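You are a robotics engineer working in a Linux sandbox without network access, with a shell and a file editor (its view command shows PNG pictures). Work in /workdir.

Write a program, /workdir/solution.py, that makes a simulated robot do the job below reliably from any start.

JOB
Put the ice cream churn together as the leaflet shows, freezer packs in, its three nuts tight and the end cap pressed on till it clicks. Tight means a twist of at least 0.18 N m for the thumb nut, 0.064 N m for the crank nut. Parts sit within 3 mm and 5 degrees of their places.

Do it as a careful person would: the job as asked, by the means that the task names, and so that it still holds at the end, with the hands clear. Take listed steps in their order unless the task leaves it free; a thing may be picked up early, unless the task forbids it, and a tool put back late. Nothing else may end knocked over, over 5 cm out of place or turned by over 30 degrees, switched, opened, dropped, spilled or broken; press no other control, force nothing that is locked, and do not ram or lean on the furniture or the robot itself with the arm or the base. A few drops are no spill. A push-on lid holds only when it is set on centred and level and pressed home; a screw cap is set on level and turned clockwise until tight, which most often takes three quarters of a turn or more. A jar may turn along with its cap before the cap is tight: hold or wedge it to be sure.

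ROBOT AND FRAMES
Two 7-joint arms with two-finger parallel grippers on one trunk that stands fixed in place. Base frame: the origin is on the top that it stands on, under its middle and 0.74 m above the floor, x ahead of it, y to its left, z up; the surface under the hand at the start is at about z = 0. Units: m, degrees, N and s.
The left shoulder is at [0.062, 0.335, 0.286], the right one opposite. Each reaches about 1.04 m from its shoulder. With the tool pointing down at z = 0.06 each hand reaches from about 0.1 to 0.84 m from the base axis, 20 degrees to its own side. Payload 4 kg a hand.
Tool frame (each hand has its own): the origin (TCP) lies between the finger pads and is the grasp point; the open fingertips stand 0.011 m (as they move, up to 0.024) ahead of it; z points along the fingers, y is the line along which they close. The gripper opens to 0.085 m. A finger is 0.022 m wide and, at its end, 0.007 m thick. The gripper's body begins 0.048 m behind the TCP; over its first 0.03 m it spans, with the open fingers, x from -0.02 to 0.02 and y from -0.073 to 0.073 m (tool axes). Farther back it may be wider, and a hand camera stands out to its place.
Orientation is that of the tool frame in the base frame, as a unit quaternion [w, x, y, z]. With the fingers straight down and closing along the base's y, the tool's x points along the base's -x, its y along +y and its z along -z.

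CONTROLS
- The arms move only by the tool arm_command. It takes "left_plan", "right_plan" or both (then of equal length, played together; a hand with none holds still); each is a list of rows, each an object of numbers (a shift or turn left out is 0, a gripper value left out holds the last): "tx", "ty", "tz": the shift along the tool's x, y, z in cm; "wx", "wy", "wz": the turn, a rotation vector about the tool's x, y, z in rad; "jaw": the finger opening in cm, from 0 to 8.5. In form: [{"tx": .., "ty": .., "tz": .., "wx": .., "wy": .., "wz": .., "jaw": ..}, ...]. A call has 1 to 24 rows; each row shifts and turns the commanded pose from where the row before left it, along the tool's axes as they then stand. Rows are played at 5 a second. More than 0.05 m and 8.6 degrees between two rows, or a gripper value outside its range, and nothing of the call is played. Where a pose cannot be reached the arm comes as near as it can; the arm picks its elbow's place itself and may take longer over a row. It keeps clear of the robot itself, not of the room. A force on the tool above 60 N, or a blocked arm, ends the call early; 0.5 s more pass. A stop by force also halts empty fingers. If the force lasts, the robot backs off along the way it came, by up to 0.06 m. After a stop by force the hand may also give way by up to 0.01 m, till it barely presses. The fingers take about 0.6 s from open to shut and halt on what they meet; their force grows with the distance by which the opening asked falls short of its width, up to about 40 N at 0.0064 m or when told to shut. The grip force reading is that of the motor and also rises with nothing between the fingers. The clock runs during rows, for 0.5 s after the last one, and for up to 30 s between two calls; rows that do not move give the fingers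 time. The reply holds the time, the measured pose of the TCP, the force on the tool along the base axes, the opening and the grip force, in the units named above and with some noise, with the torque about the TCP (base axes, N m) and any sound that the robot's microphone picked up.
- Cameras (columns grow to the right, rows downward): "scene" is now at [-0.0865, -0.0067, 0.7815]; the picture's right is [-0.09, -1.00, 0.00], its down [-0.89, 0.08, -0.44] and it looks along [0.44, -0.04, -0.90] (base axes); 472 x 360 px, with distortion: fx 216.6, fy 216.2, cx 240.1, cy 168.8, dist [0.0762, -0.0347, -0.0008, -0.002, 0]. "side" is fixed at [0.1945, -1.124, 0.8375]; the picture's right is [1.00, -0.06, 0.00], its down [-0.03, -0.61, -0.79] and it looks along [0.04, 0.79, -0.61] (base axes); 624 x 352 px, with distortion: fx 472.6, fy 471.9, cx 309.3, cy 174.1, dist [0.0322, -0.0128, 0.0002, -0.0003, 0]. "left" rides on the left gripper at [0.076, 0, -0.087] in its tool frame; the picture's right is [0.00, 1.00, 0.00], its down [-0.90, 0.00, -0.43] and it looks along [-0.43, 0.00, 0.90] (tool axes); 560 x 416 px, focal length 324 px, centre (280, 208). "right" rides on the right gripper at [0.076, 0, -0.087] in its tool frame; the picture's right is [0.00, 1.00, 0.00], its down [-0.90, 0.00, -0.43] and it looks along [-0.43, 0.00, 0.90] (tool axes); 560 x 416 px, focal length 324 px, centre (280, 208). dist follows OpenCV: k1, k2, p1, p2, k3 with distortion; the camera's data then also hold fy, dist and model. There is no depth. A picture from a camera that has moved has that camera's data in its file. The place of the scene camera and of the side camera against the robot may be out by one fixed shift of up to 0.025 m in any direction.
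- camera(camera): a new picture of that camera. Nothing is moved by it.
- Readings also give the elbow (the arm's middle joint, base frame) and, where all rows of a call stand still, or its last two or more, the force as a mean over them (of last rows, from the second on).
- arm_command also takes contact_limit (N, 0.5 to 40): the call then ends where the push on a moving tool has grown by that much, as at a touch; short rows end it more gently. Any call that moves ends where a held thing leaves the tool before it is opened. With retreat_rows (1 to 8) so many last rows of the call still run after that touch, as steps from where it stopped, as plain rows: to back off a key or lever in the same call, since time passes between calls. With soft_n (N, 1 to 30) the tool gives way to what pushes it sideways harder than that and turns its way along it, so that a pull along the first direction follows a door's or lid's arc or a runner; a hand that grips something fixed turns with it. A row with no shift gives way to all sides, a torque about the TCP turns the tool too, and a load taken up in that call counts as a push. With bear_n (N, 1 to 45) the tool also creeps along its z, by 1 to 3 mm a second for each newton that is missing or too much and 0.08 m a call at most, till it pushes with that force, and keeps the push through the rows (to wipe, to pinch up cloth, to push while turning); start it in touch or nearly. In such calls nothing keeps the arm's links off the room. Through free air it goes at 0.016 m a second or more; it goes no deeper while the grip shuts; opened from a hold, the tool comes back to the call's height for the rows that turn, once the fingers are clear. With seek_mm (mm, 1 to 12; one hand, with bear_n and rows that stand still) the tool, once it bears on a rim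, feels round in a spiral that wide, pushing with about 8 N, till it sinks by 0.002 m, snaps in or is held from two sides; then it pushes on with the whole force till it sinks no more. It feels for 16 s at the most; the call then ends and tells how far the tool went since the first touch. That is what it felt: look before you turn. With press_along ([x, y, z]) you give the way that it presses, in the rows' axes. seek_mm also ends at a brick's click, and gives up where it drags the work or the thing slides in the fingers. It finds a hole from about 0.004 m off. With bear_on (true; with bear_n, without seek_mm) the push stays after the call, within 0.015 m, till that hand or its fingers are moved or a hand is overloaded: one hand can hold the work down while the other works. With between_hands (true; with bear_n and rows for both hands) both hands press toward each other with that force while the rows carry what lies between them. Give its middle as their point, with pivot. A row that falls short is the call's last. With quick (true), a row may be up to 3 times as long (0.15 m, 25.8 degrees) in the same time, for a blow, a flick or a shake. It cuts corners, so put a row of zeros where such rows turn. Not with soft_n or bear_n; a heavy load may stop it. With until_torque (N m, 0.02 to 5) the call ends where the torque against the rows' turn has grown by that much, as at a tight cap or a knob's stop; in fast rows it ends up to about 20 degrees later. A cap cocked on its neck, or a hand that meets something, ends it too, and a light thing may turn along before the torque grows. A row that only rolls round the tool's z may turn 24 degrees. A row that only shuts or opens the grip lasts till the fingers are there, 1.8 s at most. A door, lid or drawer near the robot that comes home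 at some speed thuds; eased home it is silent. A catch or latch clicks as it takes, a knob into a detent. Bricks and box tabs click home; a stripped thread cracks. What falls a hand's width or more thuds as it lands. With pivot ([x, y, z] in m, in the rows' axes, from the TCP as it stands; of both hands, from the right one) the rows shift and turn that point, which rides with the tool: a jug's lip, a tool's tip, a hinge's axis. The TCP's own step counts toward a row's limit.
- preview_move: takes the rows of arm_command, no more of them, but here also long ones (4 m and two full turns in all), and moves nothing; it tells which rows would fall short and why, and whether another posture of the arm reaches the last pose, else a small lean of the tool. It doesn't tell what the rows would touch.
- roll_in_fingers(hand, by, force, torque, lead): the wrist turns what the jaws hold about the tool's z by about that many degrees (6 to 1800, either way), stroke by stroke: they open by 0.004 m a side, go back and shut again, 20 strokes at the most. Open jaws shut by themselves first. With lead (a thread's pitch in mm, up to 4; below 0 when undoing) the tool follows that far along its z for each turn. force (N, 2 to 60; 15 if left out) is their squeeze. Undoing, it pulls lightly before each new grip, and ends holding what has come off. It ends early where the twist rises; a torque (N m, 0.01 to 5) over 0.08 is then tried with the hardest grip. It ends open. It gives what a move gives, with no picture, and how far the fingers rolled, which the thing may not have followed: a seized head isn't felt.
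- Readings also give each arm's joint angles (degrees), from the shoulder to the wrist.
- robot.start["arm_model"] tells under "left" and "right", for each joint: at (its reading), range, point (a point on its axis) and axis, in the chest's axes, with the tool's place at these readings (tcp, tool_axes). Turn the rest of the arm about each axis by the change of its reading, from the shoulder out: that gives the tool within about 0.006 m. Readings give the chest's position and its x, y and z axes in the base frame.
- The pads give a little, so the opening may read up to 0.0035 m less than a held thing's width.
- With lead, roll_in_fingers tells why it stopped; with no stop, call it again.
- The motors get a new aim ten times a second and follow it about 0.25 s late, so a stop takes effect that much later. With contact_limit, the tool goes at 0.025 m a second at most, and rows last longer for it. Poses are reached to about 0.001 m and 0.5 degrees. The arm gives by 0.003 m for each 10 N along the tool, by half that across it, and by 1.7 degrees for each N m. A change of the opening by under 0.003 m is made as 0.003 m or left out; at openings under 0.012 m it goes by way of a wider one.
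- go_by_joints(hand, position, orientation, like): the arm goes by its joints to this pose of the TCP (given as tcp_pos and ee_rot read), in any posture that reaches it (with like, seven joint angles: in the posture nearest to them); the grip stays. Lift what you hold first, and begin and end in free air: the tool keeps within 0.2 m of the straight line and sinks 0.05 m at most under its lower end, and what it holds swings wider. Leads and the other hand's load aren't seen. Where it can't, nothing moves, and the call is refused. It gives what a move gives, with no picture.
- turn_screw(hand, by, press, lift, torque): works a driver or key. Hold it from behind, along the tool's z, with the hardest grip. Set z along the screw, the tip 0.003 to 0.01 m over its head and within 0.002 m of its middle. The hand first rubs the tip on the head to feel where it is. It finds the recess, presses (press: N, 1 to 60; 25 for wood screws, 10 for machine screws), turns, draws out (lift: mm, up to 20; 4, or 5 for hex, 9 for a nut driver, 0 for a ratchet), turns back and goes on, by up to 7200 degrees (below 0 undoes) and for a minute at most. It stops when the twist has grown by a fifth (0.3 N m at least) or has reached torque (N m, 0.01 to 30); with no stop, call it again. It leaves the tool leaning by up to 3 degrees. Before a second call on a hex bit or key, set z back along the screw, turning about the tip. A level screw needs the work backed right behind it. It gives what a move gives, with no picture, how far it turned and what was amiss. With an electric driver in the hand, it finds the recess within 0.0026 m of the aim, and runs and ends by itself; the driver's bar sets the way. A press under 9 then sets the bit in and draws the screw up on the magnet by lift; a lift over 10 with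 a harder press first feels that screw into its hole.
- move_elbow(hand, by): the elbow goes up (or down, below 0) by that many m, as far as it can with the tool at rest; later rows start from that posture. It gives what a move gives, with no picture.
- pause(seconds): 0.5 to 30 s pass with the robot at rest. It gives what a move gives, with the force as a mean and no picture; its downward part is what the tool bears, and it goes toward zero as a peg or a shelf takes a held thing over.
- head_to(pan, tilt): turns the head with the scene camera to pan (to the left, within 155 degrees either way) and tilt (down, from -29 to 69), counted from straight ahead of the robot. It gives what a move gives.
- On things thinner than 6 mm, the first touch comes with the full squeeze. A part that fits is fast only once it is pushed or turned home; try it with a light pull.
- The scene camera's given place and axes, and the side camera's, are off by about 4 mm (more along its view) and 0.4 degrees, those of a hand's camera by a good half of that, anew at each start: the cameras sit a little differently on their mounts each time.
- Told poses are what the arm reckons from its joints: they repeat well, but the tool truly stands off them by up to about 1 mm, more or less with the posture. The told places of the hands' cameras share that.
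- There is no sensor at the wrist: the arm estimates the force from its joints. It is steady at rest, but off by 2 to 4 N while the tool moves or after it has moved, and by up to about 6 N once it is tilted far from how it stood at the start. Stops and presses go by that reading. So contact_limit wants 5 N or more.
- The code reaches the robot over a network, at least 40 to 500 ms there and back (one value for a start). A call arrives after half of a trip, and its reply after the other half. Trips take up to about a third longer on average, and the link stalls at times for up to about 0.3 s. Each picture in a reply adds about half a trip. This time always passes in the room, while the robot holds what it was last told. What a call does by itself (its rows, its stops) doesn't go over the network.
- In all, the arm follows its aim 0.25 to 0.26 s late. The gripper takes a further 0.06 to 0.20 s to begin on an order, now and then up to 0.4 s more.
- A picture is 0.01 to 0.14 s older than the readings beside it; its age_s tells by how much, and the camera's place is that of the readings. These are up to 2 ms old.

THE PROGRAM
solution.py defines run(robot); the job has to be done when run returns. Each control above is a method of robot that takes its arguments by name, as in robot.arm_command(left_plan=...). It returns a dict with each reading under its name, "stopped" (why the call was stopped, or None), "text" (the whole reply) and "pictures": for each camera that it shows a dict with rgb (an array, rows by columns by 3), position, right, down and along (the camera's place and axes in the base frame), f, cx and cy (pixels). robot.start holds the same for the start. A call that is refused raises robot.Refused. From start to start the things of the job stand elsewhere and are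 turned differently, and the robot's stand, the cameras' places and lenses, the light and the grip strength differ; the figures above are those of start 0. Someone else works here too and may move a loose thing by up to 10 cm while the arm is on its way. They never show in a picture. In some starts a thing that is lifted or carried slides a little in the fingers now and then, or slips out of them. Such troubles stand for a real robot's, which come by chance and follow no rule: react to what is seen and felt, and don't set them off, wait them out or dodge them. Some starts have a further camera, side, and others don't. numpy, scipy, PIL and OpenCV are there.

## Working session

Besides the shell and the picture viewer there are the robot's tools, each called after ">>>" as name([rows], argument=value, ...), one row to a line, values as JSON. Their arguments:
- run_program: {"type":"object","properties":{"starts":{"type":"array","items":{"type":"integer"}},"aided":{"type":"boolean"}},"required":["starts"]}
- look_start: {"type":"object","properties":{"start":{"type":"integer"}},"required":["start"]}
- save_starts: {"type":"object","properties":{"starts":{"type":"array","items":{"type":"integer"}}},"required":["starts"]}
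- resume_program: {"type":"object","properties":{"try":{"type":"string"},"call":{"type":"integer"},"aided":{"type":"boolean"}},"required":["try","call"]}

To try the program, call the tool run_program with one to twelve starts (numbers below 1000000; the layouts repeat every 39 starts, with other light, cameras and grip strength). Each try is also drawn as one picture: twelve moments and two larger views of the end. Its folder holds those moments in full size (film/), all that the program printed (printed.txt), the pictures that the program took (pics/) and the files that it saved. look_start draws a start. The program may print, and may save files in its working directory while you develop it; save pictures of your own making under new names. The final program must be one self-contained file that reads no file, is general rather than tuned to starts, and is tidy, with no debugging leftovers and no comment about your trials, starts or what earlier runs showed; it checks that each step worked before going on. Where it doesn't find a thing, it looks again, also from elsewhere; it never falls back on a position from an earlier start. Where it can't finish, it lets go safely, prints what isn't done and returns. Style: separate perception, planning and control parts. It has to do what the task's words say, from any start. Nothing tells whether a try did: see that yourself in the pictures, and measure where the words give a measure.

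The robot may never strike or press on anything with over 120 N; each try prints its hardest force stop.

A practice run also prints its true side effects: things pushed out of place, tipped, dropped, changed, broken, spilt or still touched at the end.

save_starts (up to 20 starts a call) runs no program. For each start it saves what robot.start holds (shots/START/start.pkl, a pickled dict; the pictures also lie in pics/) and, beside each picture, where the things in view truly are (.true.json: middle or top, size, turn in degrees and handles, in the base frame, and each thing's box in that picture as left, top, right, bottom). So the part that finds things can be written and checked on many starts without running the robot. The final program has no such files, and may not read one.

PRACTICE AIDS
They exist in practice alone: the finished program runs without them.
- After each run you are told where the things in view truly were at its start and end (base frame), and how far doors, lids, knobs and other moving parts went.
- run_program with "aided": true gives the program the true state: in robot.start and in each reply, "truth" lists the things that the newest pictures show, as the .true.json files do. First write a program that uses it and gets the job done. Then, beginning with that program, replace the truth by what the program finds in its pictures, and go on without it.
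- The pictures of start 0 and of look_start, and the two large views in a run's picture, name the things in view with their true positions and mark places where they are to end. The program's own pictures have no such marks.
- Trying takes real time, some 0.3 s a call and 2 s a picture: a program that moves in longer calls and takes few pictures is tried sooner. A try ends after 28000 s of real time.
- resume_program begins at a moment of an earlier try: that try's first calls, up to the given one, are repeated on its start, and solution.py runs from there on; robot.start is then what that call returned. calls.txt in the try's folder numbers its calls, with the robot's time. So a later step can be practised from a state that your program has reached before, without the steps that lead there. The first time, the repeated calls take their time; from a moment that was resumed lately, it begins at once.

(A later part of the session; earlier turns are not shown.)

```bash
cd /workdir; cat src/00_head.py src/25_parts.py src/45_scene.py
```

```text
"""Assemble the ice cream churn of the leaflet with two arms and their hand cameras.

The file has five parts: geometry and shapes, perception (pictures to poses), planning (poses
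to grasps, views and paths), control (moves of the arms) and the job itself.
Lengths are in metres and angles in degrees, except in part drawings, which are in millimetres.
"""
import itertools
from contextlib import contextmanager, nullcontext
from dataclasses import dataclass, replace
from functools import lru_cache, partial

import cv2
import numpy as np
from scipy.spatial import ConvexHull, cKDTree
from scipy.spatial.transform import Rotation

MM = 0.001
UP = np.array([0.0, 0.0, 1.0])


# ======================================================================================
# The parts of the churn, each drawn upright on its origin, and the things around them
# ======================================================================================

FLOOR = 12.0
SLEEVES = [turn("z", angle) @ shift(62.5) for angle in (45, 135, 225, 315)]
STUDS = [shift(104), shift(-104)]
CRANK_PIN = shift(70)
BOARD = 8.0
STAND = shift(122, -90)
THREAD, THREAD_LENGTH = 1 * MM, 6 * MM


def draw_tub():
    shape = Shape().lathe([(0, 0), (85.4, 0), (93, 126), (83.8, 126), (80.4, FLOOR), (0, FLOOR)],
                          sides=64)
    shape.lathe([(48.7, FLOOR), (48.7, 20.5), (44.6, 20.5), (44.6, FLOOR)], sides=48, smooth=(0, 3))
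    for sleeve in SLEEVES:
        shape.tube((13.3, 30.6), (11.4, 28.4), FLOOR, 35, sleeve)
    for stud, angle in zip(STUDS, (0, 180)):
        shape.lathe([(9.1, 126), (9.1, 150), (0, 150)], stud)
        shape.lathe([(3, 150), (3, 167), (2, 168), (0, 168)], stud, sides=16, smooth=(1,))
        shape.prism([(89, 100), (115.2, 120), (115.2, 126), (89, 126)], -12.9, 12.9,
                    turn("z", angle) @ turn("x", 90))
    return shape.finish(1.5)


def draw_can():
    shape = Shape().lathe([(0, 0), (43, 0), (44, 1), (44, 118), (41.7, 118), (41.7, 4), (0, 4)],
                          sides=48, smooth=(1, 5))
    return shape.lathe([(8, 4), (8, 17), (4.5, 17), (4.5, 4)], smooth=(0,)).finish(1.2)


def draw_shaft():
    shape = Shape().lathe([(0, 0), (3, 0), (4, 1.5), (4, 14.5)], sides=16, smooth=(2, 3))
    shape.lathe([(0, 14.5), (10, 14.5), (10, 17.5), (0, 17.5)])
    shape.box((4, 4), 17.5, 166).box((3.2, 3.2), 169.3, 169.4)
    return shape.lathe([(3, 169.4), (3, 179), (1.9, 180), (0, 180)], sides=16,
                       smooth=(0, 1)).finish(0.8)


def draw_paddle():
    shape = Shape().tube((9, 9), (5.3, 5.3), 0, 28)
    for angle in (0, 90, 180, 270):
        shape.box((14.5, 1.6), 1.5, 19.4, turn("z", angle) @ shift(23.5))
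    return shape.finish(0.8)


def draw_lid():
    return Shape().lathe([(6.3, 6), (36.1, 6), (36.1, 0), (38.9, 0), (40.7, 1.8), (40.7, 6),
                          (46, 6), (46, 9), (14, 9), (14, 22), (6.9, 22), (6.3, 21), (6.3, 6)],
                         sides=48, smooth=(12,)).finish(1)


def draw_pack():
    shape = Shape().box((26.5, 9.9), 0.5, 95.3)
    shape.edges = []
    corners = np.array(list(itertools.product((-25.3, 25.3), (-8.7, 8.7), (1.7, 94.1)))) * MM
    shape.walls += [(a, b, 1.7 * MM, 1.7 * MM) for a, b in itertools.combinations(corners, 2)
                    if np.count_nonzero(a - b) == 1]
    return shape.lathe([(8.45, 95.8), (8.45, 109), (7.5, 110), (0, 110)], smooth=(1,)).finish(1)


def draw_bridge():
    end = [(104 + 13 * np.cos(t), 13 * np.sin(t)) for t in np.linspace(0.1, 2.26, 10)]
    ring = [(19 * np.cos(t), 19 * np.sin(t)) for t in np.linspace(0.74, 1.47, 5)]
    half = end + ring + [(-x, y) for x, y in (end + ring)[::-1]]
    shape = Shape().prism(half + [(x, -y) for x, y in half[::-1]], 0, 8, smooth=True)
    for hole, radius in zip([np.eye(4), *STUDS], (9.3, 5, 5)):
        shape.lathe([(radius, 8)], hole)
    return shape.finish(1)


def draw_collar(hole, neck, shoulder, radius, height):
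    return Shape().lathe([(hole, 0), (neck, 0), (neck, shoulder), (radius, shoulder),
                          (radius, height), (hole, height), (hole, 0)], smooth=(6,)).finish(0.7)


def draw_crank():
    shape = Shape().tube((11.3, 11.3), (4.55, 4.55), 0, 16).box((33.5, 8), 0, 8, shift(44.8))
    return shape.lathe([(4, 8), (4, 56), (3.6, 56), (3.6, 63), (2.55, 64), (0, 64)], CRANK_PIN,
                       sides=16, smooth=(2, 3)).finish(0.8)


def draw_grip():
    return Shape().lathe([(5.1, 0), (9.9, 0), (11.7, 15), (11.7, 30), (9.9, 45), (5.6, 45),
                          (5.1, 44), (5.1, 0)], smooth=(2, 3, 7)).finish(0.7)


def draw_dome(hole, radius, shoulder, top, height):
    return Shape().lathe([(hole, 0), (radius, 0), (radius, shoulder), (top, height),
                          (0, height)]).finish(0.6)


def draw_pack_board():
    shape = Shape().box((150, 135), 0, BOARD)
    for x in (-120, -60, 0, 60):
        shape.tube((15, 32), (12.4, 29), BOARD, 33, shift(x, -90))
    return shape.lathe([(12, BOARD), (12, 25.5), (5, 25.5)], STAND).finish(2)


def draw_bridge_board():
    shape = Shape().box((150, 140), 0, BOARD)
    for x in (-55, 55):
        shape.box((4, 24), BOARD, 18, shift(x, 110))
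    return shape.finish(2)


def draw_leaflet():
    return Shape().prism([(0, 0), (286, 0), (143, 259)], -210.5, 210.5, turn("x", 90)).finish(3)


def draw_lugs():
    shape = Shape()
    for stud in STUDS:
        shape.box((11, 12.9), 120, 126, stud).lathe([(9.1, 126), (9.1, 150)], stud)
    return shape.finish(3)


@dataclass(frozen=True)
class Hold:
    """A place to grip a part (mm): the fingers close along one of the azimuths about its z.

    They reach depth below the point, and may lean by up to slant when the part is fitted;
    a hold without a slant only serves to stand the part up.
    """

    point: tuple
    width: float
    depth: float
    slant: float = None
    azimuths: tuple = tuple(range(0, 360, 15))


@dataclass(eq=False)
class Kind:
    """A sort of thing: how it looks, how it may lie and where it is gripped.

    turns is the order of its symmetry about z (0 if round), patch the piece of it that has the
    colour, and perches the heights, besides table and board, at which it may be laid out.
    """

    name: str
    shape: Shape
    colour: str
    turns: int = 0
    count: int = 1
    rests: tuple = ()
    holds: tuple = ()
    patch: Shape = None
    perches: tuple = ()
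    loose: bool = True

    def __post_init__(self):
        self.patch = self.patch or self.shape
        self.rests = (np.eye(4), *self.rests)

    @property
    def compact(self):
        """Whether it is so small and squat that its outline is much the same from all sides."""
        return self.shape.radius < 0.02


ON_SIDE, ON_END, OVER = turn("x", 90), turn("y", 90), turn("x", 180)
TUMBLED = (turn("x", 25), turn("x", 52), ON_SIDE, OVER)
SQUARE, ACROSS, ALONG = (0, 90, 180, 270), (90, 270), (0, 180)

TUB = Kind("tub", draw_tub(), "red", 2, patch=draw_lugs())
CAN = Kind("can", draw_can(), "grey", patch=Shape().lathe([(44, 117), (44, 118)]).finish(3),
           holds=tuple(Hold(tuple(108 * UP + 42.85 * heading_vector(angle)), 4, 10, 20,
                            (angle, angle + 180)) for angle in range(0, 360, 30)))
SHAFT = Kind("shaft", draw_shaft(), "pale", 4, perches=(11,),
             rests=tuple(turn("x", angle) for angle in (25, 40, 55, 75, 92)),
             holds=(Hold((0, 0, 155), 8, 12, 60, SQUARE), Hold((0, 0, 135), 8, 12, 45, SQUARE),
                    *(Hold((0, 0, z), 8, 12, None, SQUARE) for z in (105, 75, 45))))
PADDLE = Kind("paddle", draw_paddle(), "pale", 4, 3, (OVER,),
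              (Hold((0, 0, 24), 18, 3.5, 20, SQUARE),))
LID = Kind("lid", draw_lid(), "red", rests=(turn("x", 160),),
           holds=(Hold((0, 0, 16), 28, 5.5, 20),))
PACK = Kind("freezer pack", draw_pack(), "blue", 2, 4,
            (ON_SIDE, ON_END, turn("x", 45), turn("y", 45)),
            (Hold((0, 0, 103), 16.9, 6, 20),
             *(Hold((0, 0, z), width, 12, None, azimuths) for z in (80, 55, 30, 8)
               for width, azimuths in ((20.8, ACROSS), (54, ALONG)))),
            Shape().box((27, 10.4), 0, 95.8).finish(3))
BRIDGE = Kind("bridge", draw_bridge(), "red", 2, perches=(18,),
              holds=(Hold((0, 0, 4), 38, 7, 38, ACROSS),
                     *(Hold((x, 0, 4), 24, 7, None, ACROSS) for x in (38, -38))))
THUMB_NUT = Kind("thumb nut", draw_collar(3.7, 8.1, 4, 12.8, 14), "yellow", 0, 2, TUMBLED,
                 (Hold((0, 0, 9), 26, 6, 0),))
BUSHING = Kind("bushing", draw_collar(6, 9, 8.2, 14, 18), "pale", 0, 1, TUMBLED,
               (Hold((0, 0, 13.5), 28, 4, 30),))
CRANK = Kind("crank", draw_crank(), "pale", 1,
             rests=tuple(turn("x", angle) for angle in (20, -20, 92, -92)),
             holds=(Hold((0, 0, 9), 22.4, 6.5, 30, ACROSS), Hold((70, 0, 36), 7.8, 12)))
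GRIP = Kind("crank grip", draw_grip(), "brown", rests=(ON_SIDE,),
            holds=(Hold((0, 0, 27), 23.4, 11, 60), Hold((0, 0, 38), 22.6, 4), Hold((0, 0, 8), 22.6, 18)))
CRANK_NUT = Kind("crank nut", draw_dome(3, 12.6, 13.2, 10.75, 17.3), "green", 0, 1, TUMBLED,
                 (Hold((0, 0, 8), 25.6, 5, 0),))
CAP = Kind("end cap", draw_dome(3, 8.82, 11, 5.96, 14.2), "black", 0, 1, TUMBLED,
           (Hold((0, 0, 7), 18.1, 4.5, 0), Hold((0, 0, 5), 18.1, 18)))
PACK_BOARD = Kind("pack board", draw_pack_board(), "plywood", 1, loose=False)
BRIDGE_BOARD = Kind("bridge board", draw_bridge_board(), "plywood", 1, loose=False)
LEAFLET = Kind("leaflet", draw_leaflet(), "print", 2, loose=False)
BOARDS = (PACK_BOARD, BRIDGE_BOARD)
SEARCH_ORDER = (TUB, LEAFLET, PACK_BOARD, BRIDGE_BOARD, CAN, PACK, LID, BRIDGE, SHAFT, THUMB_NUT,
                CRANK_NUT, PADDLE, CRANK, BUSHING, GRIP, CAP)


class Scene:
    """What is known to be on the table."""

    MIDDLE, HALF = np.array([0.32, 0.0, 0.0]), np.array([0.42, 0.9])
    SURE, LIKELY = 0.5, 0.42

    def __init__(self):
        self.things, self.clutter, self.ghosts = [], [], []
        self.grid = Grid(self.MIDDLE, self.HALF, 3 * MM)
        self.table = np.ones(self.grid.size, np.uint8)

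    def all_of(self, *kinds):
        return [thing for thing in self.things if thing.kind in kinds]

    @property
    def wall(self):
        """How far ahead the wall is, before which the leaflet stands."""
        return min((leaflet.middle[0] + 0.09 for leaflet in self.all_of(LEAFLET)), default=0.7)

    def floor(self, points):
        """Height of the table or of a board under points."""
        heights = np.zeros(points.shape[:-1])
        for board in self.all_of(*BOARDS):
            local = apply(inverse(board.pose), points)[..., :2]
            heights[(abs(local) < board.kind.shape.high[:2]).all(-1)] = BOARD * MM
        return heights

    def is_level(self, point, radius):
        """Whether no edge of a board runs within radius of a point."""
        ring = np.array([heading_vector(angle) for angle in range(0, 360, 30)])
        return np.ptp(self.floor(point + radius * ring)) == 0

    def on_table(self, point, radius):
        """Whether the table goes on for radius all round a point."""
        ring = point + radius * np.array([heading_vector(angle) for angle in range(0, 360, 45)])
        cells = ((ring - self.grid.corner)[:, 1::-1] / self.grid.cell).astype(int)
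        inside = (cells >= 0).all() and (cells < self.grid.size).all()
        return inside and self.table[tuple(cells.T)].all()

    def evidence(self, colour, views):
        """Evidence of a colour beside the known things; a board hides only other boards."""
        hulls = [hull for thing in self.things
                 for hull in hulls_of(*thing.body)[thing.kind in BOARDS and colour != "plywood":]]
        return Evidence(colour, views, hulls + self.clutter, self.grid, self.table)

    def outline_table(self, views):
        """Find how far the table goes and where cloth lies on it."""
        wood = (self.evidence("wood", views).share(self.grid) > 0.6).astype(np.uint8)
        wood = cv2.morphologyEx(wood, cv2.MORPH_OPEN, np.ones((9, 9), np.uint8))
        hull = fill_hulls(self.grid.size, [np.argwhere(wood)[:, ::-1]])
        self.table = cv2.erode(hull, np.ones((5, 5), np.uint8))
        cloth = (self.evidence("teal", views).share(self.grid) > 0.45).astype(np.uint8)
        cloth = cv2.dilate(cv2.erode(cloth, np.ones((9, 9), np.uint8)), np.ones((13, 13), np.uint8))
        for outline in cv2.findContours(cloth, cv2.RETR_EXTERNAL, cv2.CHAIN_APPROX_SIMPLE)[0]:
            foot = np.array([self.grid.point(row, column) for column, row in outline[:, 0]])
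            self.clutter.append(np.r_[foot, 0.8 * foot + 0.2 * foot.mean(0) + 0.04 * UP])

    def spots(self, kind, evidence, near, reach):
        """Likely places of a kind: where its colour shows from all sides at its height."""
        patch, cell = kind.patch, self.grid.cell
        size = np.clip(np.sort(np.ptp(patch.hulls[0], axis=0))[1], 0.015, 0.2) / cell
        allowed = self.table
        if near is not None:
            centre = ((near - self.grid.corner)[:2] / cell).astype(int).tolist()
            allowed = allowed & cv2.circle(0 * allowed, centre, int(reach / cell), 1, -1)
        found = []
        for height in {round(apply(set_on(kind.shape, rest, 0.004), patch.middle)[2] / 0.015)
                       for rest in kind.rests}:
            grid = Grid(self.MIDDLE + 0.015 * height * UP, self.HALF, cell)
            share = evidence.share(grid) ** 2
            blobs = cv2.GaussianBlur(share, (0, 0), size / 4)
            blobs = (blobs - 0.7 * kind.loose * cv2.blur(share, (int(3 * size),) * 2)) * allowed
            for _ in range(5):
                row, column = np.unravel_index(blobs.argmax(), blobs.shape)
                found.append((blobs[row, column], grid.point(row, column)))
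                cv2.circle(blobs, (int(column), int(row)), int(size + patch.radius / cell / 2), 0, -1)
        found.sort(key=lambda spot: -spot[0])
        spots = []
        for value, point in found:
            if value > max(0.2 * found[0][0], 0.02) and all(
                    np.linalg.norm(point - other) > 0.02 for other in spots):
                spots.append(point)
        return spots[:6]

    def settle(self, shape, pose):
        """The pose in which a shape comes to rest if it only tips and sinks."""
        centre = apply(pose, shape.centre)
        points = apply(pose, np.r_[shape.corners, shape.surface]) - centre
        points = points[points[:, 2] < points[:, 2].min() + 0.022]
        points = points[::len(points) // 900 + 1]
        axes = np.array([heading_vector(angle) for angle in range(0, 360, 15)] + [np.zeros(3)])
        tip, step = np.eye(3), np.radians(2)
        for _ in range(40):
            tips = Rotation.from_rotvec(axes * step).as_matrix() @ tip
            moved = points @ tips.transpose(0, 2, 1)
            heights = (self.floor(centre + moved) - moved[..., 2]).max(1)
            if heights.min() < heights[-1] - 1e-6:
                tip = tips[heights.argmin()]
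            elif (step := step / 2) < 0.002:
                break
        pose = make_pose(tip, np.r_[centre[:2], heights.min()]) @ shift(*-centre) @ pose
        return levelled(pose) if tilt_of(pose) < 2 else pose

    def resting(self, kind, pose):
        """Distinct poses near a given one in which a thing can rest."""
        if not kind.loose or kind is TUB:
            return [set_on(kind.shape, levelled(pose), 0)]
        poses = [set_on(kind.shape, levelled(pose), perch * MM) for perch in kind.perches
                 if tilt_of(pose) < 20]
        level = self.is_level(apply(pose, kind.shape.middle), kind.shape.radius + 0.004)
        for x, y in [(0, 0)] + [(3, 3), (-3, 3), (3, -3), (-3, -3)] * (not level):
            rest = self.settle(kind.shape, shift(x * MM, y * MM) @ pose)
            rest = shift(-x * MM, -y * MM) @ rest
            if all(abs(rest - other)[2] @ [10, 10, 0, 400] > 1 for other in poses):
                poses.append(rest)
        return poses

    def judge(self, kind, pose, evidence, views, spread):
        """Fit a thing to the views and give it a score for its colour and its edges."""
        blockers = [thing.body for thing in self.things
                    if thing.kind.loose and gap(thing.pose, pose) < 0.25]
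        fit = fit_shape(kind.shape, pose, views, spread, blockers)
        mirrors = kind is SHAFT and tilt_of(pose) < 20
        match = 0.7 if mirrors else max(evidence.match(kind.patch, fit.pose, views), 0)
        return Thing(kind, fit.pose, np.sqrt(match * fit.support) - 0.02 * tilt_of(fit.pose) / 90)

    def refine(self, kind, pose, evidence, views):
        """The thing that fits the views best near a pose; resting poses are preferred."""
        slack = np.clip(kind.shape.radius / 15, 3 * MM, 8 * MM)
        lean = np.clip(0.3 / kind.shape.radius, 2, 10)
        spin = min(lean, 8) if kind.turns or tilt_of(pose) > 10 else 0.01
        free = self.judge(kind, pose, evidence, views, freedom(slack, slack, lean, spin))
        options = [free] * (kind.loose and kind is not TUB and len(views) > 1)
        starts = [free.pose, pose] if tilt_of(pose) < 1 and tilt_of(free.pose) > 5 else [free.pose]
        for rest in [rest for start in starts for rest in self.resting(kind, start)]:
            loose = 0.01 if tilt_of(rest) < 1 else 1
            spread = freedom(slack, loose * 0.7 * MM, loose * 2, spin)
            options.append(self.judge(kind, rest, evidence, views, spread))
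            options[-1].score += 0.03
        return max(options, key=lambda option: option.score)

    def guesses(self, kind, evidence, near, reach):
        """Rough poses for a kind, each with the views that show it best."""
        guesses, spots = [], self.spots(kind, evidence, near, reach)
        if kind is TUB:
            poses = [shift(*(a + b)[:2] / 2) @ turn("z", bearing(a - b))
                     for a, b in itertools.combinations(spots, 2)
                     if abs(np.linalg.norm(a - b) - gap(*STUDS) * MM) < 0.03]
            return [(pose, evidence.best_views(apply(pose, kind.shape.coarse), 3)) for pose in poses]
        for spot in spots:
            level = self.floor(spot) * kind.loose
            poses = guess_poses(kind, evidence, spot, level)
            if poses and not kind.loose:
                poses = guess_poses(kind, evidence, apply(poses[0], kind.patch.middle), level)
            kept = []
            for pose in poses:
                alike = sum(np.allclose(pose[2, :3], other[2, :3]) for other in kept)
                if alike < 2 and not (kind is SHAFT and tilt_of(pose) < 20):
                    kept.append(pose)
            for pose in kept[:7]:
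                if views := evidence.best_views(apply(pose, kind.patch.surface[::20]), 3):
                    match = evidence.match(kind.patch, pose, views) - 0.04 * tilt_of(pose) / 90
                    guesses.append((match, pose, views))
        guesses.sort(key=lambda guess: -guess[0])
        return [guess[1:] for guess in guesses[:6] if guess[0] > max(0.6 * guesses[0][0], 0.15)]

    def find(self, kind, views, near=None, reach=0.13):
        """The best sighting of a thing of a kind that is not among the known ones, or None."""
        evidence = self.evidence(kind.colour, views)
        guesses = self.guesses(kind, evidence, near, reach)
        for board in self.all_of(PACK_BOARD) * (kind is SHAFT):
            pose = raised(board.pose @ metres(STAND), kind.perches[0] * MM)
            guesses.append((pose, evidence.best_views(apply(pose, kind.shape.surface[::20]), 3)))
        sightings = [self.refine(kind, pose, evidence, seen) for pose, seen in guesses if seen]
        for thing, ghost in itertools.product(sightings, self.ghosts):
            thing.score -= 0.1 * (ghost.kind is kind and gap(ghost.pose, thing.pose) < 0.015)
        return max(sightings, key=lambda thing: thing.score, default=None)

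    def stock(self, views):
        """Add all that the views show and that is not known yet; doubtful things go last."""
        for least in (0.55, self.LIKELY):
            for kind in SEARCH_ORDER:
                for _ in range(kind.count - len(self.all_of(kind))):
                    thing = self.find(kind, views)
                    small = kind.shape.radius < 0.05
                    if not thing or thing.score < (least if small else self.LIKELY):
                        break
                    self.things.append(thing)
        for board, bridge in itertools.product(self.all_of(BRIDGE_BOARD), self.all_of(BRIDGE)):
            if apply(inverse(board.pose), bridge.middle)[1] < 0:
                board.pose = board.pose @ turn("z", 180)

    def tumbled(self, thing, evidence, views):
        """A compact thing in the attitude that fits the views best at its place."""
        kind, level = thing.kind, self.floor(thing.middle)
        poses = [set_on(kind.shape, centred(kind.shape, attitude, thing.middle), level)
                 for attitude in attitudes(kind)]
        spread = freedom(2.5 * MM, 1 * MM, 4, 8)
        options = sorted((self.judge(kind, pose, evidence, views, spread) for pose in poses),
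                         key=lambda option: -option.score)
        best = max((self.refine(kind, option.pose, evidence, views) for option in options[:3]),
                   key=lambda option: option.score)
        return best if best.score > thing.score + 0.02 else thing

    def update(self, thing, views, reach=0.13):
        """Look for a known thing at its pose, then round it; returns whether it was seen."""
        self.things.remove(thing)
        evidence = self.evidence(thing.kind.colour, views)
        seen = self.refine(thing.kind, thing.pose, evidence, views)
        if seen.score < 0.62 or gap(seen.pose, thing.pose) > 4 * MM:
            other = self.find(thing.kind, views, thing.middle, reach)
            seen = other if other and other.score > seen.score else seen
        if thing.kind.compact:
            seen = self.tumbled(seen, evidence, views)
        self.things.append(thing)
        expected = np.linalg.norm(seen.middle - thing.middle) < 4 * MM
        if seen.score < (self.LIKELY if expected else self.SURE):
            return False
        thing.pose, thing.score = seen.pose, seen.score
        return True


def fit_in_hand(kind, hold, pose, view, blockers):
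    """Fit a gripped part, which can have slid and swung between the pads."""
    axes = view.tool[:3, :3]
    pivot = apply(pose, kind.shape.middle if kind.compact else np.array(hold.point) * MM)
    free_spin = kind.turns and (len(hold.azimuths) > 4 or kind is BRIDGE)

    def fit(swung, wider):
        start = shift(*pivot) @ nudge(np.r_[0, 0, 0, np.radians(swung) * axes[:, 1]])
        start = start @ shift(*-pivot) @ pose
        lever = apply(start, kind.shape.middle) - pivot
        spins = np.c_[axes[:, :2], start[:3, 2]] * np.radians([0.5, 3, 2 if free_spin else 0.2])
        spread = np.block([[axes * [2 * MM, 0.3 * MM, 2 * MM], np.cross(spins.T, lever).T],
                           [np.zeros((3, 3)), spins]])
        return fit_shape(kind.shape, start, [view], wider * spread, blockers)

    best = fit(0, 1)
    others = [fit(0, 3)]
    if kind.compact:
        others += [fit(swung, 2) for swung in range(20, 360, 20)]
    elif max(best.support, others[0].support) < 0.58:
        others += [fit(swung, 2) for swung in (12, -12, 24, -24, 36, -36, 48, -48)]
    other = max(others, key=lambda other: other.support)
    return other if other.support > best.support + 0.06 else best
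```

```bash
cd /workdir; cat dev/mk2.sh; cat dev/p1.py; cat dev/lib.py | head -80; cat dev/trace.py; ls dev; ls runs | tail -20
```

```text
#!/bin/bash
# mock on all layouts in two processes
cd /workdir/dev; export OMP_NUM_THREADS=1 OPENBLAS_NUM_THREADS=1
python mock.py "$@" $(seq 0 2 38) > ../tmp/ma.txt 2>&1 &
python mock.py "$@" $(seq 1 2 35) > ../tmp/mb.txt 2>&1; wait
sort -n -s -k1,1 ../tmp/ma.txt ../tmp/mb.txt | cut -c1-260
# offline planning check on surveyed starts
from f1 import *
import types
def note(*a): pass
K={k.name:k for k in SEARCH_ORDER}
def mk(s):
    d=pickle.load(open(f'/workdir/shots/{s}/start.pkl','rb'))
    job=Job(types.SimpleNamespace(start=d)); vs=load(s); job.scene.outline_table(vs)
    job.scene.things+=[Thing(K[n],p) for n,p in pickle.load(open(f'/workdir/tmp/found{s}.pkl','rb'))]
    job.churn=job.scene.all_of(TUB); return job
def teleport(arm,tool,w=None):
    q=arm.kinematics.solve(tool); r=dict(arm.readings); x,y,z,ww=Rotation.from_matrix(tool[:3,:3]).as_quat()
    r[arm.side+'_ee_rot']=[ww,x,y,z]; r[arm.side+'_tcp_pos']=tool[:3,3]; r[arm.side+'_joint angles']=q
    if w is not None: r[arm.side+'_width']=w
    arm.readings=r
def simulate(job,s,verbose,only=None):
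    for a in job.arms: teleport(a,a.parking)
    for seat in SEATS:
        if not job.loose(seat.kind): print(s,'missing',seat.kind.name); return
        t0=time.time()
        try: seat=job.prepared(seat)
        except Trouble as e: print(s,e); seat=replace(seat,parent=job.built(seat.carrier),arms=tuple(job.arms))
        things=job.loose(seat.kind); thing=things[0]; tp=time.time()-t0
        if seat.kind in(CRANK,CRANK_NUT) and verbose: print(s,seat.kind.name,seat.yaws[:4],[a.side for a in seat.arms],f'{tp:.1f}s')
        for k in range(4):
            t0=time.time(); tr=job.planner.transfer(things,seat); t1=time.time()
            if tr is None: print(s,seat.kind.name,'NO PLAN',thing.middle.round(3),round(tilt_of(thing.pose)),f'{t1-t0:.1f}s'); break
            thing=tr.thing; things=[thing]; final=tr.goals.final
            p=tr.pick; arm=p.arm; teleport(job.other(arm),job.other(arm).parking); teleport(arm,arm.pose,max(p.opening,0.05))
            r1=job.planner.route(arm,p.standoff); teleport(arm,p.tool,p.hold.width*MM); arm.load=Load(thing,p.hold,p.in_hand); job.scene.things.remove(thing)
            tool=tr.goal@inverse(p.in_hand); r2=job.planner.route(arm,raised(tool,seat.goals.rise if final else 0.04))
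            if verbose or not final or tr.cost>9 or not r1 or not r2 or len(r1[1])+len(r2[1])>3 or t1-t0>8:
                print(s,seat.kind.name,thing.middle.round(2),f'tilt {tilt_of(thing.pose):.0f}',arm.side,'pitch',p.pitch,f'slope {180-tilt_of(p.tool):.0f} open {p.opening/MM-p.hold.width:.0f} cost {p.cost:.1f} {tr.cost:.1f}','final' if final else tr.goal[:3,3].round(2),[r and f'{r[0][2,3]:.2f}/{len(r[1])}' for r in(r1,r2)],f'{t1-t0:.1f}s {time.time()-t1:.1f}s')
            if final and seat.kind is CRANK_NUT:
                teleport(arm,tool); h=job.planner.steadying(arm,seat.parent.pose)
                r=h and job.planner.route(h.arm,h.standoff)
                print(s,'holder',h and (h.arm.side,h.pitch,round(h.cost,1)),r and f'{r[0][2,3]:.2f}/{len(r[1])}')
            arm.load=None; job.scene.things.append(thing); thing.pose=tr.goal; teleport(arm,raised(tool,0.05))
            if final: break
        thing.pose=raised(seat.nearest(thing.pose),-seat.drop*MM); job.churn.append(thing)
def state(run,name):
    st=pickle.load(open(f'/workdir/runs/{run}/state{name}.pkl','rb'))
    job=Job(types.SimpleNamespace(start=st['start']))
    job.scene.things+=[Thing(K[n],p,s) for n,p,s in st['things']]; job.churn=[job.scene.things[i] for i in st['churn']]
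    job.scene.clutter,job.scene.table=st['clutter'],st['table']
    for a,d in zip(job.arms,st['arms']): a.camera.__dict__.update(d['cam']); a.readings=d['readings']
    return job
if __name__=='__main__':
    for s in [int(a) for a in sys.argv[1:] if a!='-v']:
        t0=time.time(); simulate(mk(s),s,'-v' in sys.argv); print(s,f'{time.time()-t0:.0f}s')
import glob,pickle,sys,time,json
import numpy as np, cv2
def loadsrc(g,upto='99'):
    for f in sorted(glob.glob('/workdir/src/*.py')):
        if f.split('/')[-1][:2]<=upto: exec(compile(open(f).read(),f,'exec'),g)
loadsrc(globals())
from PIL import Image
np.set_printoptions(precision=4,suppress=True,linewidth=170)
TOLD={'left':make_pose((turn('z',90)@turn('x',-25.46))[:3,:3],[0.0748,0.0012,-0.0870]),'right':make_pose((turn('z',90)@turn('x',-25.48))[:3,:3],[0.0767,0.00095,-0.0861])}
def rawview(d,h,width=0.0853,mount=None):
    R=np.array([d['right'],d['down'],d['along']]).T; u,s,vt=np.linalg.svd(R)
    cam=make_pose(u@vt,d['position']); tool=cam@inverse(TOLD[h])
    v=View(np.ascontiguousarray(d['rgb']),cam if mount is None else tool@mount,d['f'],(d['cx']-0.5,d['cy']-0.5),tool,width); v.hand=h
    return v
def loadview(f,h=None,width=None,mounts=None):
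    d=pickle.load(open(f,'rb')); h=h or d['hand']
    if width is None: width=d['width'] if 'width' in d else d['state'].get(h+'_width',0.0853)
    return rawview(d,h,width,mounts and mounts[h])
def overlay(view,items,scale=4,pad=12,box=None,grip=True,size=None):
    pts=[]
    for it in items:
        sh,pose=it[:2]
        c=Contours(sh,pose,view,(gripper_bodies(view) if grip else [])+[i[:2] for i in items if i is not it],2,3000); pts.append(c.pixels)
    allp=np.concatenate(pts)
    if box is None:
        if len(allp)==0: allp=np.array([[0,0],[559,415.]])
        box=np.r_[np.maximum(allp.min(0)-pad,0),np.minimum(allp.max(0)+pad,[560,416])].astype(int)
    im=view.rgb[box[1]:box[3],box[0]:box[2]]
    if size: scale=size/max(im.shape[:2])
    im=cv2.resize(im,None,fx=scale,fy=scale,interpolation=cv2.INTER_CUBIC)
    cols=[(0,255,0),(255,0,255),(0,255,255),(255,255,0)]
    for k,p in enumerate(pts):
        for u in p:
            q=((u-box[:2]+0.5)*scale-0.5).round().astype(int); cv2.rectangle(im,tuple(q),tuple(q+(scale>2)),cols[k%4],-1)
    return im
def sheet(ims,out='/workdir/tmp/m.png',W=1800,labels=None):
    x=y=h=0; pos=[]
    for im in ims:
        if x+im.shape[1]>W and x: x=0;y+=h;h=0
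        pos.append((x,y)); x+=im.shape[1]+2; h=max(h,im.shape[0]+2)
    S=np.zeros((y+h,max(p[0]+i.shape[1] for p,i in zip(pos,ims)),3),np.uint8)
    for k,((x,y),im) in enumerate(zip(pos,ims)):
        S[y:y+im.shape[0],x:x+im.shape[1]]=im
        if labels: cv2.putText(S,str(labels[k]),(x+2,y+12),0,0.42,(255,255,0),1,cv2.LINE_AA)
    Image.fromarray(S).save(out)
def pview(f):
    d=pickle.load(open(f,'rb')); v=View(d['rgb'],d['camera'],d['focal'],d['centre'],d['tool'],d['opening']); v.side=d.get('side'); return v
SURV={int(p.split('start')[1]):p for p in glob.glob('/workdir/runs/009_start*')+glob.glob('/workdir/runs/010_start*')}
def survey(s): return [pview(f) for f in sorted(glob.glob(SURV[s]+'/v??.pkl'))]
ALLT=pickle.load(open('/workdir/tmp/allt.pkl','rb'))
def tview(run,n):
    d=pickle.load(open(f'/workdir/runs/{run}/v{n:03d}.pkl','rb')); v=View(d['rgb'],d['camera'],d['focal'],d['centre'],d['tool'],d['opening'])
    K={k.name:k for k in SEARCH_ORDER}
    v.side,v.tint,v.robot=d['side'],d['tint'],d['robot']; v.things=[Thing(K[n],p) for n,p in d['things']]
    v.load=d['load'] and Thing(K[d['load'][0]],v.tool@d['load'][1]); return v
def show(run,ns,ov=True,scale=1.0,W=1700):
    ims=[]
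    for n in ns:
        v=tview(run,n); items=[t.body for t in v.things if t.kind.loose and v.frames(v.project(t.middle[None]),-150)[0]]+([v.load.body] if v.load else [])
        ims.append(overlay(v,items,scale=scale,box=np.array([0,0,560,416])) if ov and items else cv2.resize(v.rgb,None,fx=scale,fy=scale,interpolation=cv2.INTER_AREA if scale<1 else cv2.INTER_CUBIC))
    sheet(ims,W=W,labels=ns)
def zoom(run,n,name=None,size=400,pad=25,ov=True,pose=None):
    v=tview(run,n); c=[t for t in v.things if t.kind.name==name]
    t=min(c,key=lambda t:gap(t.pose,v.tool)) if c else v.load
    if pose is not None: t=Thing(t.kind,pose)
    p=v.project(apply(t.pose,t.kind.shape.corners)); box=np.r_[np.maximum(p.min(0)-pad,0),np.minimum(p.max(0)+pad,[560,416])].astype(int)
    if ov: return overlay(v,[t.body],box=box,size=size)
    im=v.rgb[box[1]:box[3],box[0]:box[2]]; s=size/max(im.shape[:2]); return cv2.resize(im,None,fx=s,fy=s,interpolation=cv2.INTER_CUBIC)
def sub(f,a,b,n=1):
    f='/workdir/src/'+f; s=open(f).read(); assert s.count(a)>=1,(f,a); assert n==0 or s.count(a)==n,(f,a,s.count(a)); open(f,'w').write(s.replace(a,b))
def crop(run,n,p,r=0.04,size=300):
    v=tview(run,n) if isinstance(n,int) else n; p=np.array(p,float); u=v.project(p[None])[0]; h=r*v.focal/np.linalg.norm(v.camera[:3,3]-p)
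    if not(0<u[0]<560 and 0<u[1]<416): return None
    s=size/(2*h); return cv2.warpAffine(v.rgb,np.array([[s,0,size/2-s*u[0]],[0,s,size/2-s*u[1]]]),(size,size),flags=cv2.INTER_CUBIC)
def crops(run,ns,p,r=0.04,size=300): return [(n,im) for n in ns if (im:=crop(run,n,p,r,size)) is not None]
def csheet(items,W=1500): sheet([i for _,i in items],labels=[n for n,_ in items],W=W)


# ---- development tracing
import pickle, os, time, traceback, resource, re
np.set_printoptions(precision=2, suppress=True, linewidth=200)
LOG = open('log.txt', 'w'); CALLS = [0]; NV = [0]; T0 = time.time(); SIM = [0]; START = [None]; EVENTS = []
def fmt(a):
    if isinstance(a, (float, np.floating)): return f'{a:.3g}'
    if isinstance(a, np.ndarray): return '[' + ' '.join(f'{x:.1f}' for x in a.ravel()) + ']'
    if isinstance(a, (tuple, list)): return '(' + ' '.join(map(fmt, a)) + ')'
    return str(a)
def note(*a): print(*map(fmt, a), file=LOG, flush=True)
def delta(a, b):
    """b against a: mm in the base frame and degrees"""
    return fmt((b[:3, 3] - a[:3, 3]) / MM) + fmt(np.degrees(Rotation.from_matrix(b[:3, :3] @ a[:3, :3].T).as_rotvec()))
class Traced:
    def __init__(s, r): s._r = r; s.start = r.start; s.Refused = r.Refused
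    def __getattr__(s, n):
        f = getattr(s._r, n)
        def g(**k):
            CALLS[0] += 1
            try: r = f(**k)
            except s.Refused as e: note('  REFUSED', n, e); raise
            SIM[0] = r.get('time', SIM[0])
            extra = [l for l in r.get('text', '').split('\n') if l and not l.startswith(('stops so far', 'hardest press', 'left_', 'right_', 'time', 'chest', 'head', 'left joints', 'right joints'))]
            side = k.get('hand') or ('left' if 'left_plan' in k else 'right')
            if n != 'camera' and (r.get('stopped') or extra) and not (n[0] == 'r' and len(extra) == 2 and k['by'] == 540):
                txt = '|'.join(extra); st = r.get('stopped')
                if st and st in txt: st = ''
                note('  #', CALLS[0], n[:4], side[0], {a: b for a, b in k.items() if 'plan' not in a and a not in ('position', 'orientation', 'like', 'press_along', 'hand')}, 'F', np.array(r[side + '_wrist_force']), st or '', txt[:500])
            return r
        return g
def wrapm(cls, name):
    def deco(f):
        old = getattr(cls, name); setattr(cls, name, lambda self, *a, **k: f(old, self, *a, **k))
    return deco
@wrapm(Worker, 'look')
def _(old, self, arm):
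    v = old(self, arm); NV[0] += 1
    pickle.dump(dict(v.__dict__, side=arm.side, things=[(t.kind.name, t.pose) for t in self.scene.things], call=CALLS[0],
                     load=arm.load and (arm.load.thing.kind.name, arm.load.in_hand, arm.load.hold.point)), open(f'v{NV[0]:03d}.pkl', 'wb'))
    return v
@wrapm(Scene, 'stock')
def _(old, self, views):
    old(self, views); note('stock', *[f'{t.kind.name}:{t.score:.2f}' + (f'/{tilt_of(t.pose):.0f}deg' if tilt_of(t.pose) > 2 else '') for t in self.things])
@wrapm(Scene, 'update')
def _(old, self, thing, views, *a):
    before = thing.pose; r = old(self, thing, views, *a); note('  update', f'v{NV[0]}', thing.kind.name, r, delta(before, thing.pose), 'tilt', tilt_of(thing.pose), 'score', thing.score); return r
@wrapm(Planner, 'transfer')
def _(old, self, things, seat):
    t0 = time.process_time(); t = old(self, things, seat)
    note('  plan', *([t.pick.arm.side, t.thing.middle / MM, 'pitch', t.pick.pitch, 'hold', t.thing.kind.holds.index(t.pick.hold), 'cost', t.cost, 'final' if t.goals.final else f'to {fmt(t.goal[:3, 3] / MM)} tilt {tilt_of(t.goal):.0f}'] if t else ['NONE']), f'{time.process_time() - t0:.1f}s'); return t
@wrapm(Worker, 'grip')
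def _(old, self, thing, pick):
    old(self, thing, pick); note('  grip', CALLS[0], 'w', pick.arm.opening / MM, delta(pick.tool, pick.arm.pose))
@wrapm(Worker, 'check_load')
def _(old, self, arm, view):
    before = arm.load.in_hand; f = old(self, arm, view); m = shift(*np.array(arm.load.hold.point) * MM)
    note('  inhand', f'v{NV[0]}', delta(before @ m, arm.load.in_hand @ m), 'sup', f.support, f.count); return f
@wrapm(Job, 'refit')
def _(old, self, arm, view, thing, spread, pose=None):
    f = old(self, arm, view, thing, spread, pose)
    if pose is None: note('    refit', f'v{NV[0]}', thing.kind.name, delta(thing.pose, f.pose), 'sup', f.support, f.count)
    return f
@wrapm(Job, 'measure')
def _(old, self, arm, seat, thing, lift):
    f = old(self, arm, seat, thing, lift); note('  measure', f'v{NV[0]}', thing.kind.name, delta(seat.place(thing.pose), f.pose), 'sup', f.support, f.count); return f
@wrapm(Job, 'lower')
def _(old, self, arm, seat):
    r = old(self, arm, seat); note('  lower', bool(r), 'short', self.shortfall(arm, seat) / MM, delta(seat.nearest(arm.part), arm.part)); return r
@wrapm(Arm, 'roll')
def _(old, self, *a):
    before = self.pose; r = old(self, *a); note('  roll', r, 'fingers rolled' in self.readings, delta(before, self.pose), 'z', self.pose[2, 3] / MM, 't', SIM[0]); return r
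@wrapm(Arm, 'swing_to')
def _(old, self, joints):
    try: old(self, joints)
    except Trouble: note('  swing', self.side, self.joints, joints); raise
@wrapm(Arm, 'press')
def _(old, self, force, **k):
    before = self.pose; r = old(self, force, **k); note("  press", force, self.heard_click, delta(before, self.pose), np.array(self.readings[self.side + "_wrist_force"])); return r
@wrapm(Worker, 'close_on')
def _(old, self, pick):
    try: old(self, pick)
    finally: note('  close', pick.arm.side, 'w', pick.arm.opening / MM)
@wrapm(Worker, 'search')
def _(old, self, kind, *a, **k):
    old(self, kind, *a, **k); t = self.scene.things[-1]; note('  found', f'v{NV[0]}', t.kind.name, t.middle / MM, 'tilt', tilt_of(t.pose), t.score)
_init = Exception.__init__
def _trouble(self, *a):
    _init(self, *a); note('  TROUBLE', CALLS[0], f'v{NV[0]}', *a); EVENTS.append(str(a[0]))
Trouble.__init__ = Failure.__init__ = _trouble
@wrapm(Job, 'prepared')
def _(old, job, seat):
    note('== step', len(job.churn), seat.kind.name, 'call', CALLS[0], f't {SIM[0]:.0f} real {time.time() - T0:.0f} rss', resource.getrusage(0).ru_maxrss // 1024)
    st = dict(things=[(t.kind.name, t.pose, t.score) for t in job.scene.things], churn=[job.scene.things.index(t) for t in job.churn], clutter=job.scene.clutter, table=job.scene.table,
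              arms=[dict(kin=a.kinematics.__dict__, cam=a.camera.__dict__, readings={k: v for k, v in a.readings.items() if k not in ('pictures',)}) for a in job.arms], call=CALLS[0], start=START[0])
    name = f'state{len(job.churn):02d}'
    while os.path.exists(name + '.pkl'): name += 'r'
    pickle.dump(st, open(name + '.pkl', 'wb'))
    return old(job, seat)
_job_init = Job.__init__
def _make(job, robot):
    if not (robot.start.get('time', 0) > 0 or 'arm_model' not in robot.start):
        START[0] = dict(robot.start, pictures={k: v for k, v in robot.start['pictures'].items() if k in ('left', 'right')}); return _job_init(job, robot)
    st = pickle.load(open(open('/workdir/tmp/resume.txt').read().strip(), 'rb')); K = {k.name: k for k in SEARCH_ORDER}
    robot.start = START[0] = st['start']; _job_init(job, robot)
    job.scene.things += [Thing(K[n], p, s) for n, p, s in st['things']]; job.churn = [job.scene.things[i] for i in st['churn']]
    job.scene.clutter, job.scene.table = st['clutter'], st['table']
    for a, d in zip(job.arms, st['arms']): a.camera.__dict__.update(d['cam']); a.readings = d['readings']
    CALLS[0] = st['call']
Job.__init__ = _make
_run = run
def run(robot):
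    try: _run(Traced(robot))
    except Exception as e:
        note(traceback.format_exc()); print('CRASH', repr(e))
    note('== end', CALLS[0], f't {SIM[0]:.0f} real {time.time() - T0:.0f} rss', resource.getrusage(0).ru_maxrss // 1024); print(len(EVENTS), 'troubles')
@wrapm(Job, 'assemble')
def _(old, self):
    try: old(self)
    except (Trouble, Failure): raise
    except Exception: note(traceback.format_exc()); raise
ba.py
base0.py
c1.py
c2.py
c3.py
c4.py
d1.py
data.py
e1.py
e2.py
e3.py
e4.py
e5.py
ed.py
exp_torque.py
f1.py
f2.py
g1.py
g2.py
kin0.py
lg.sh
lib.py
m1.py
m2.py
m3.py
m4.py
m5.py
m6.py
mk2.sh
mkscenes.py
mock.py
mont.py
p1.py
padfit.py
pfit.py
s1.py
skip.py
t1.py
t2.py
t3.py
t4.py
t5.py
t6.py
t7.py
t8.py
tmp1.py
top.py
trace.py
util1.py
w2.py
w3.py
why.py
017_start27
017_start28
017_start31
017_start32
017_start33
017_start34
017_start35
017_start36
018_start39
018_start40
018_start43
018_start44
018_start46
018_start48
018_start51
018_start55
018_start58
018_start60
018_start63
018_start68
```

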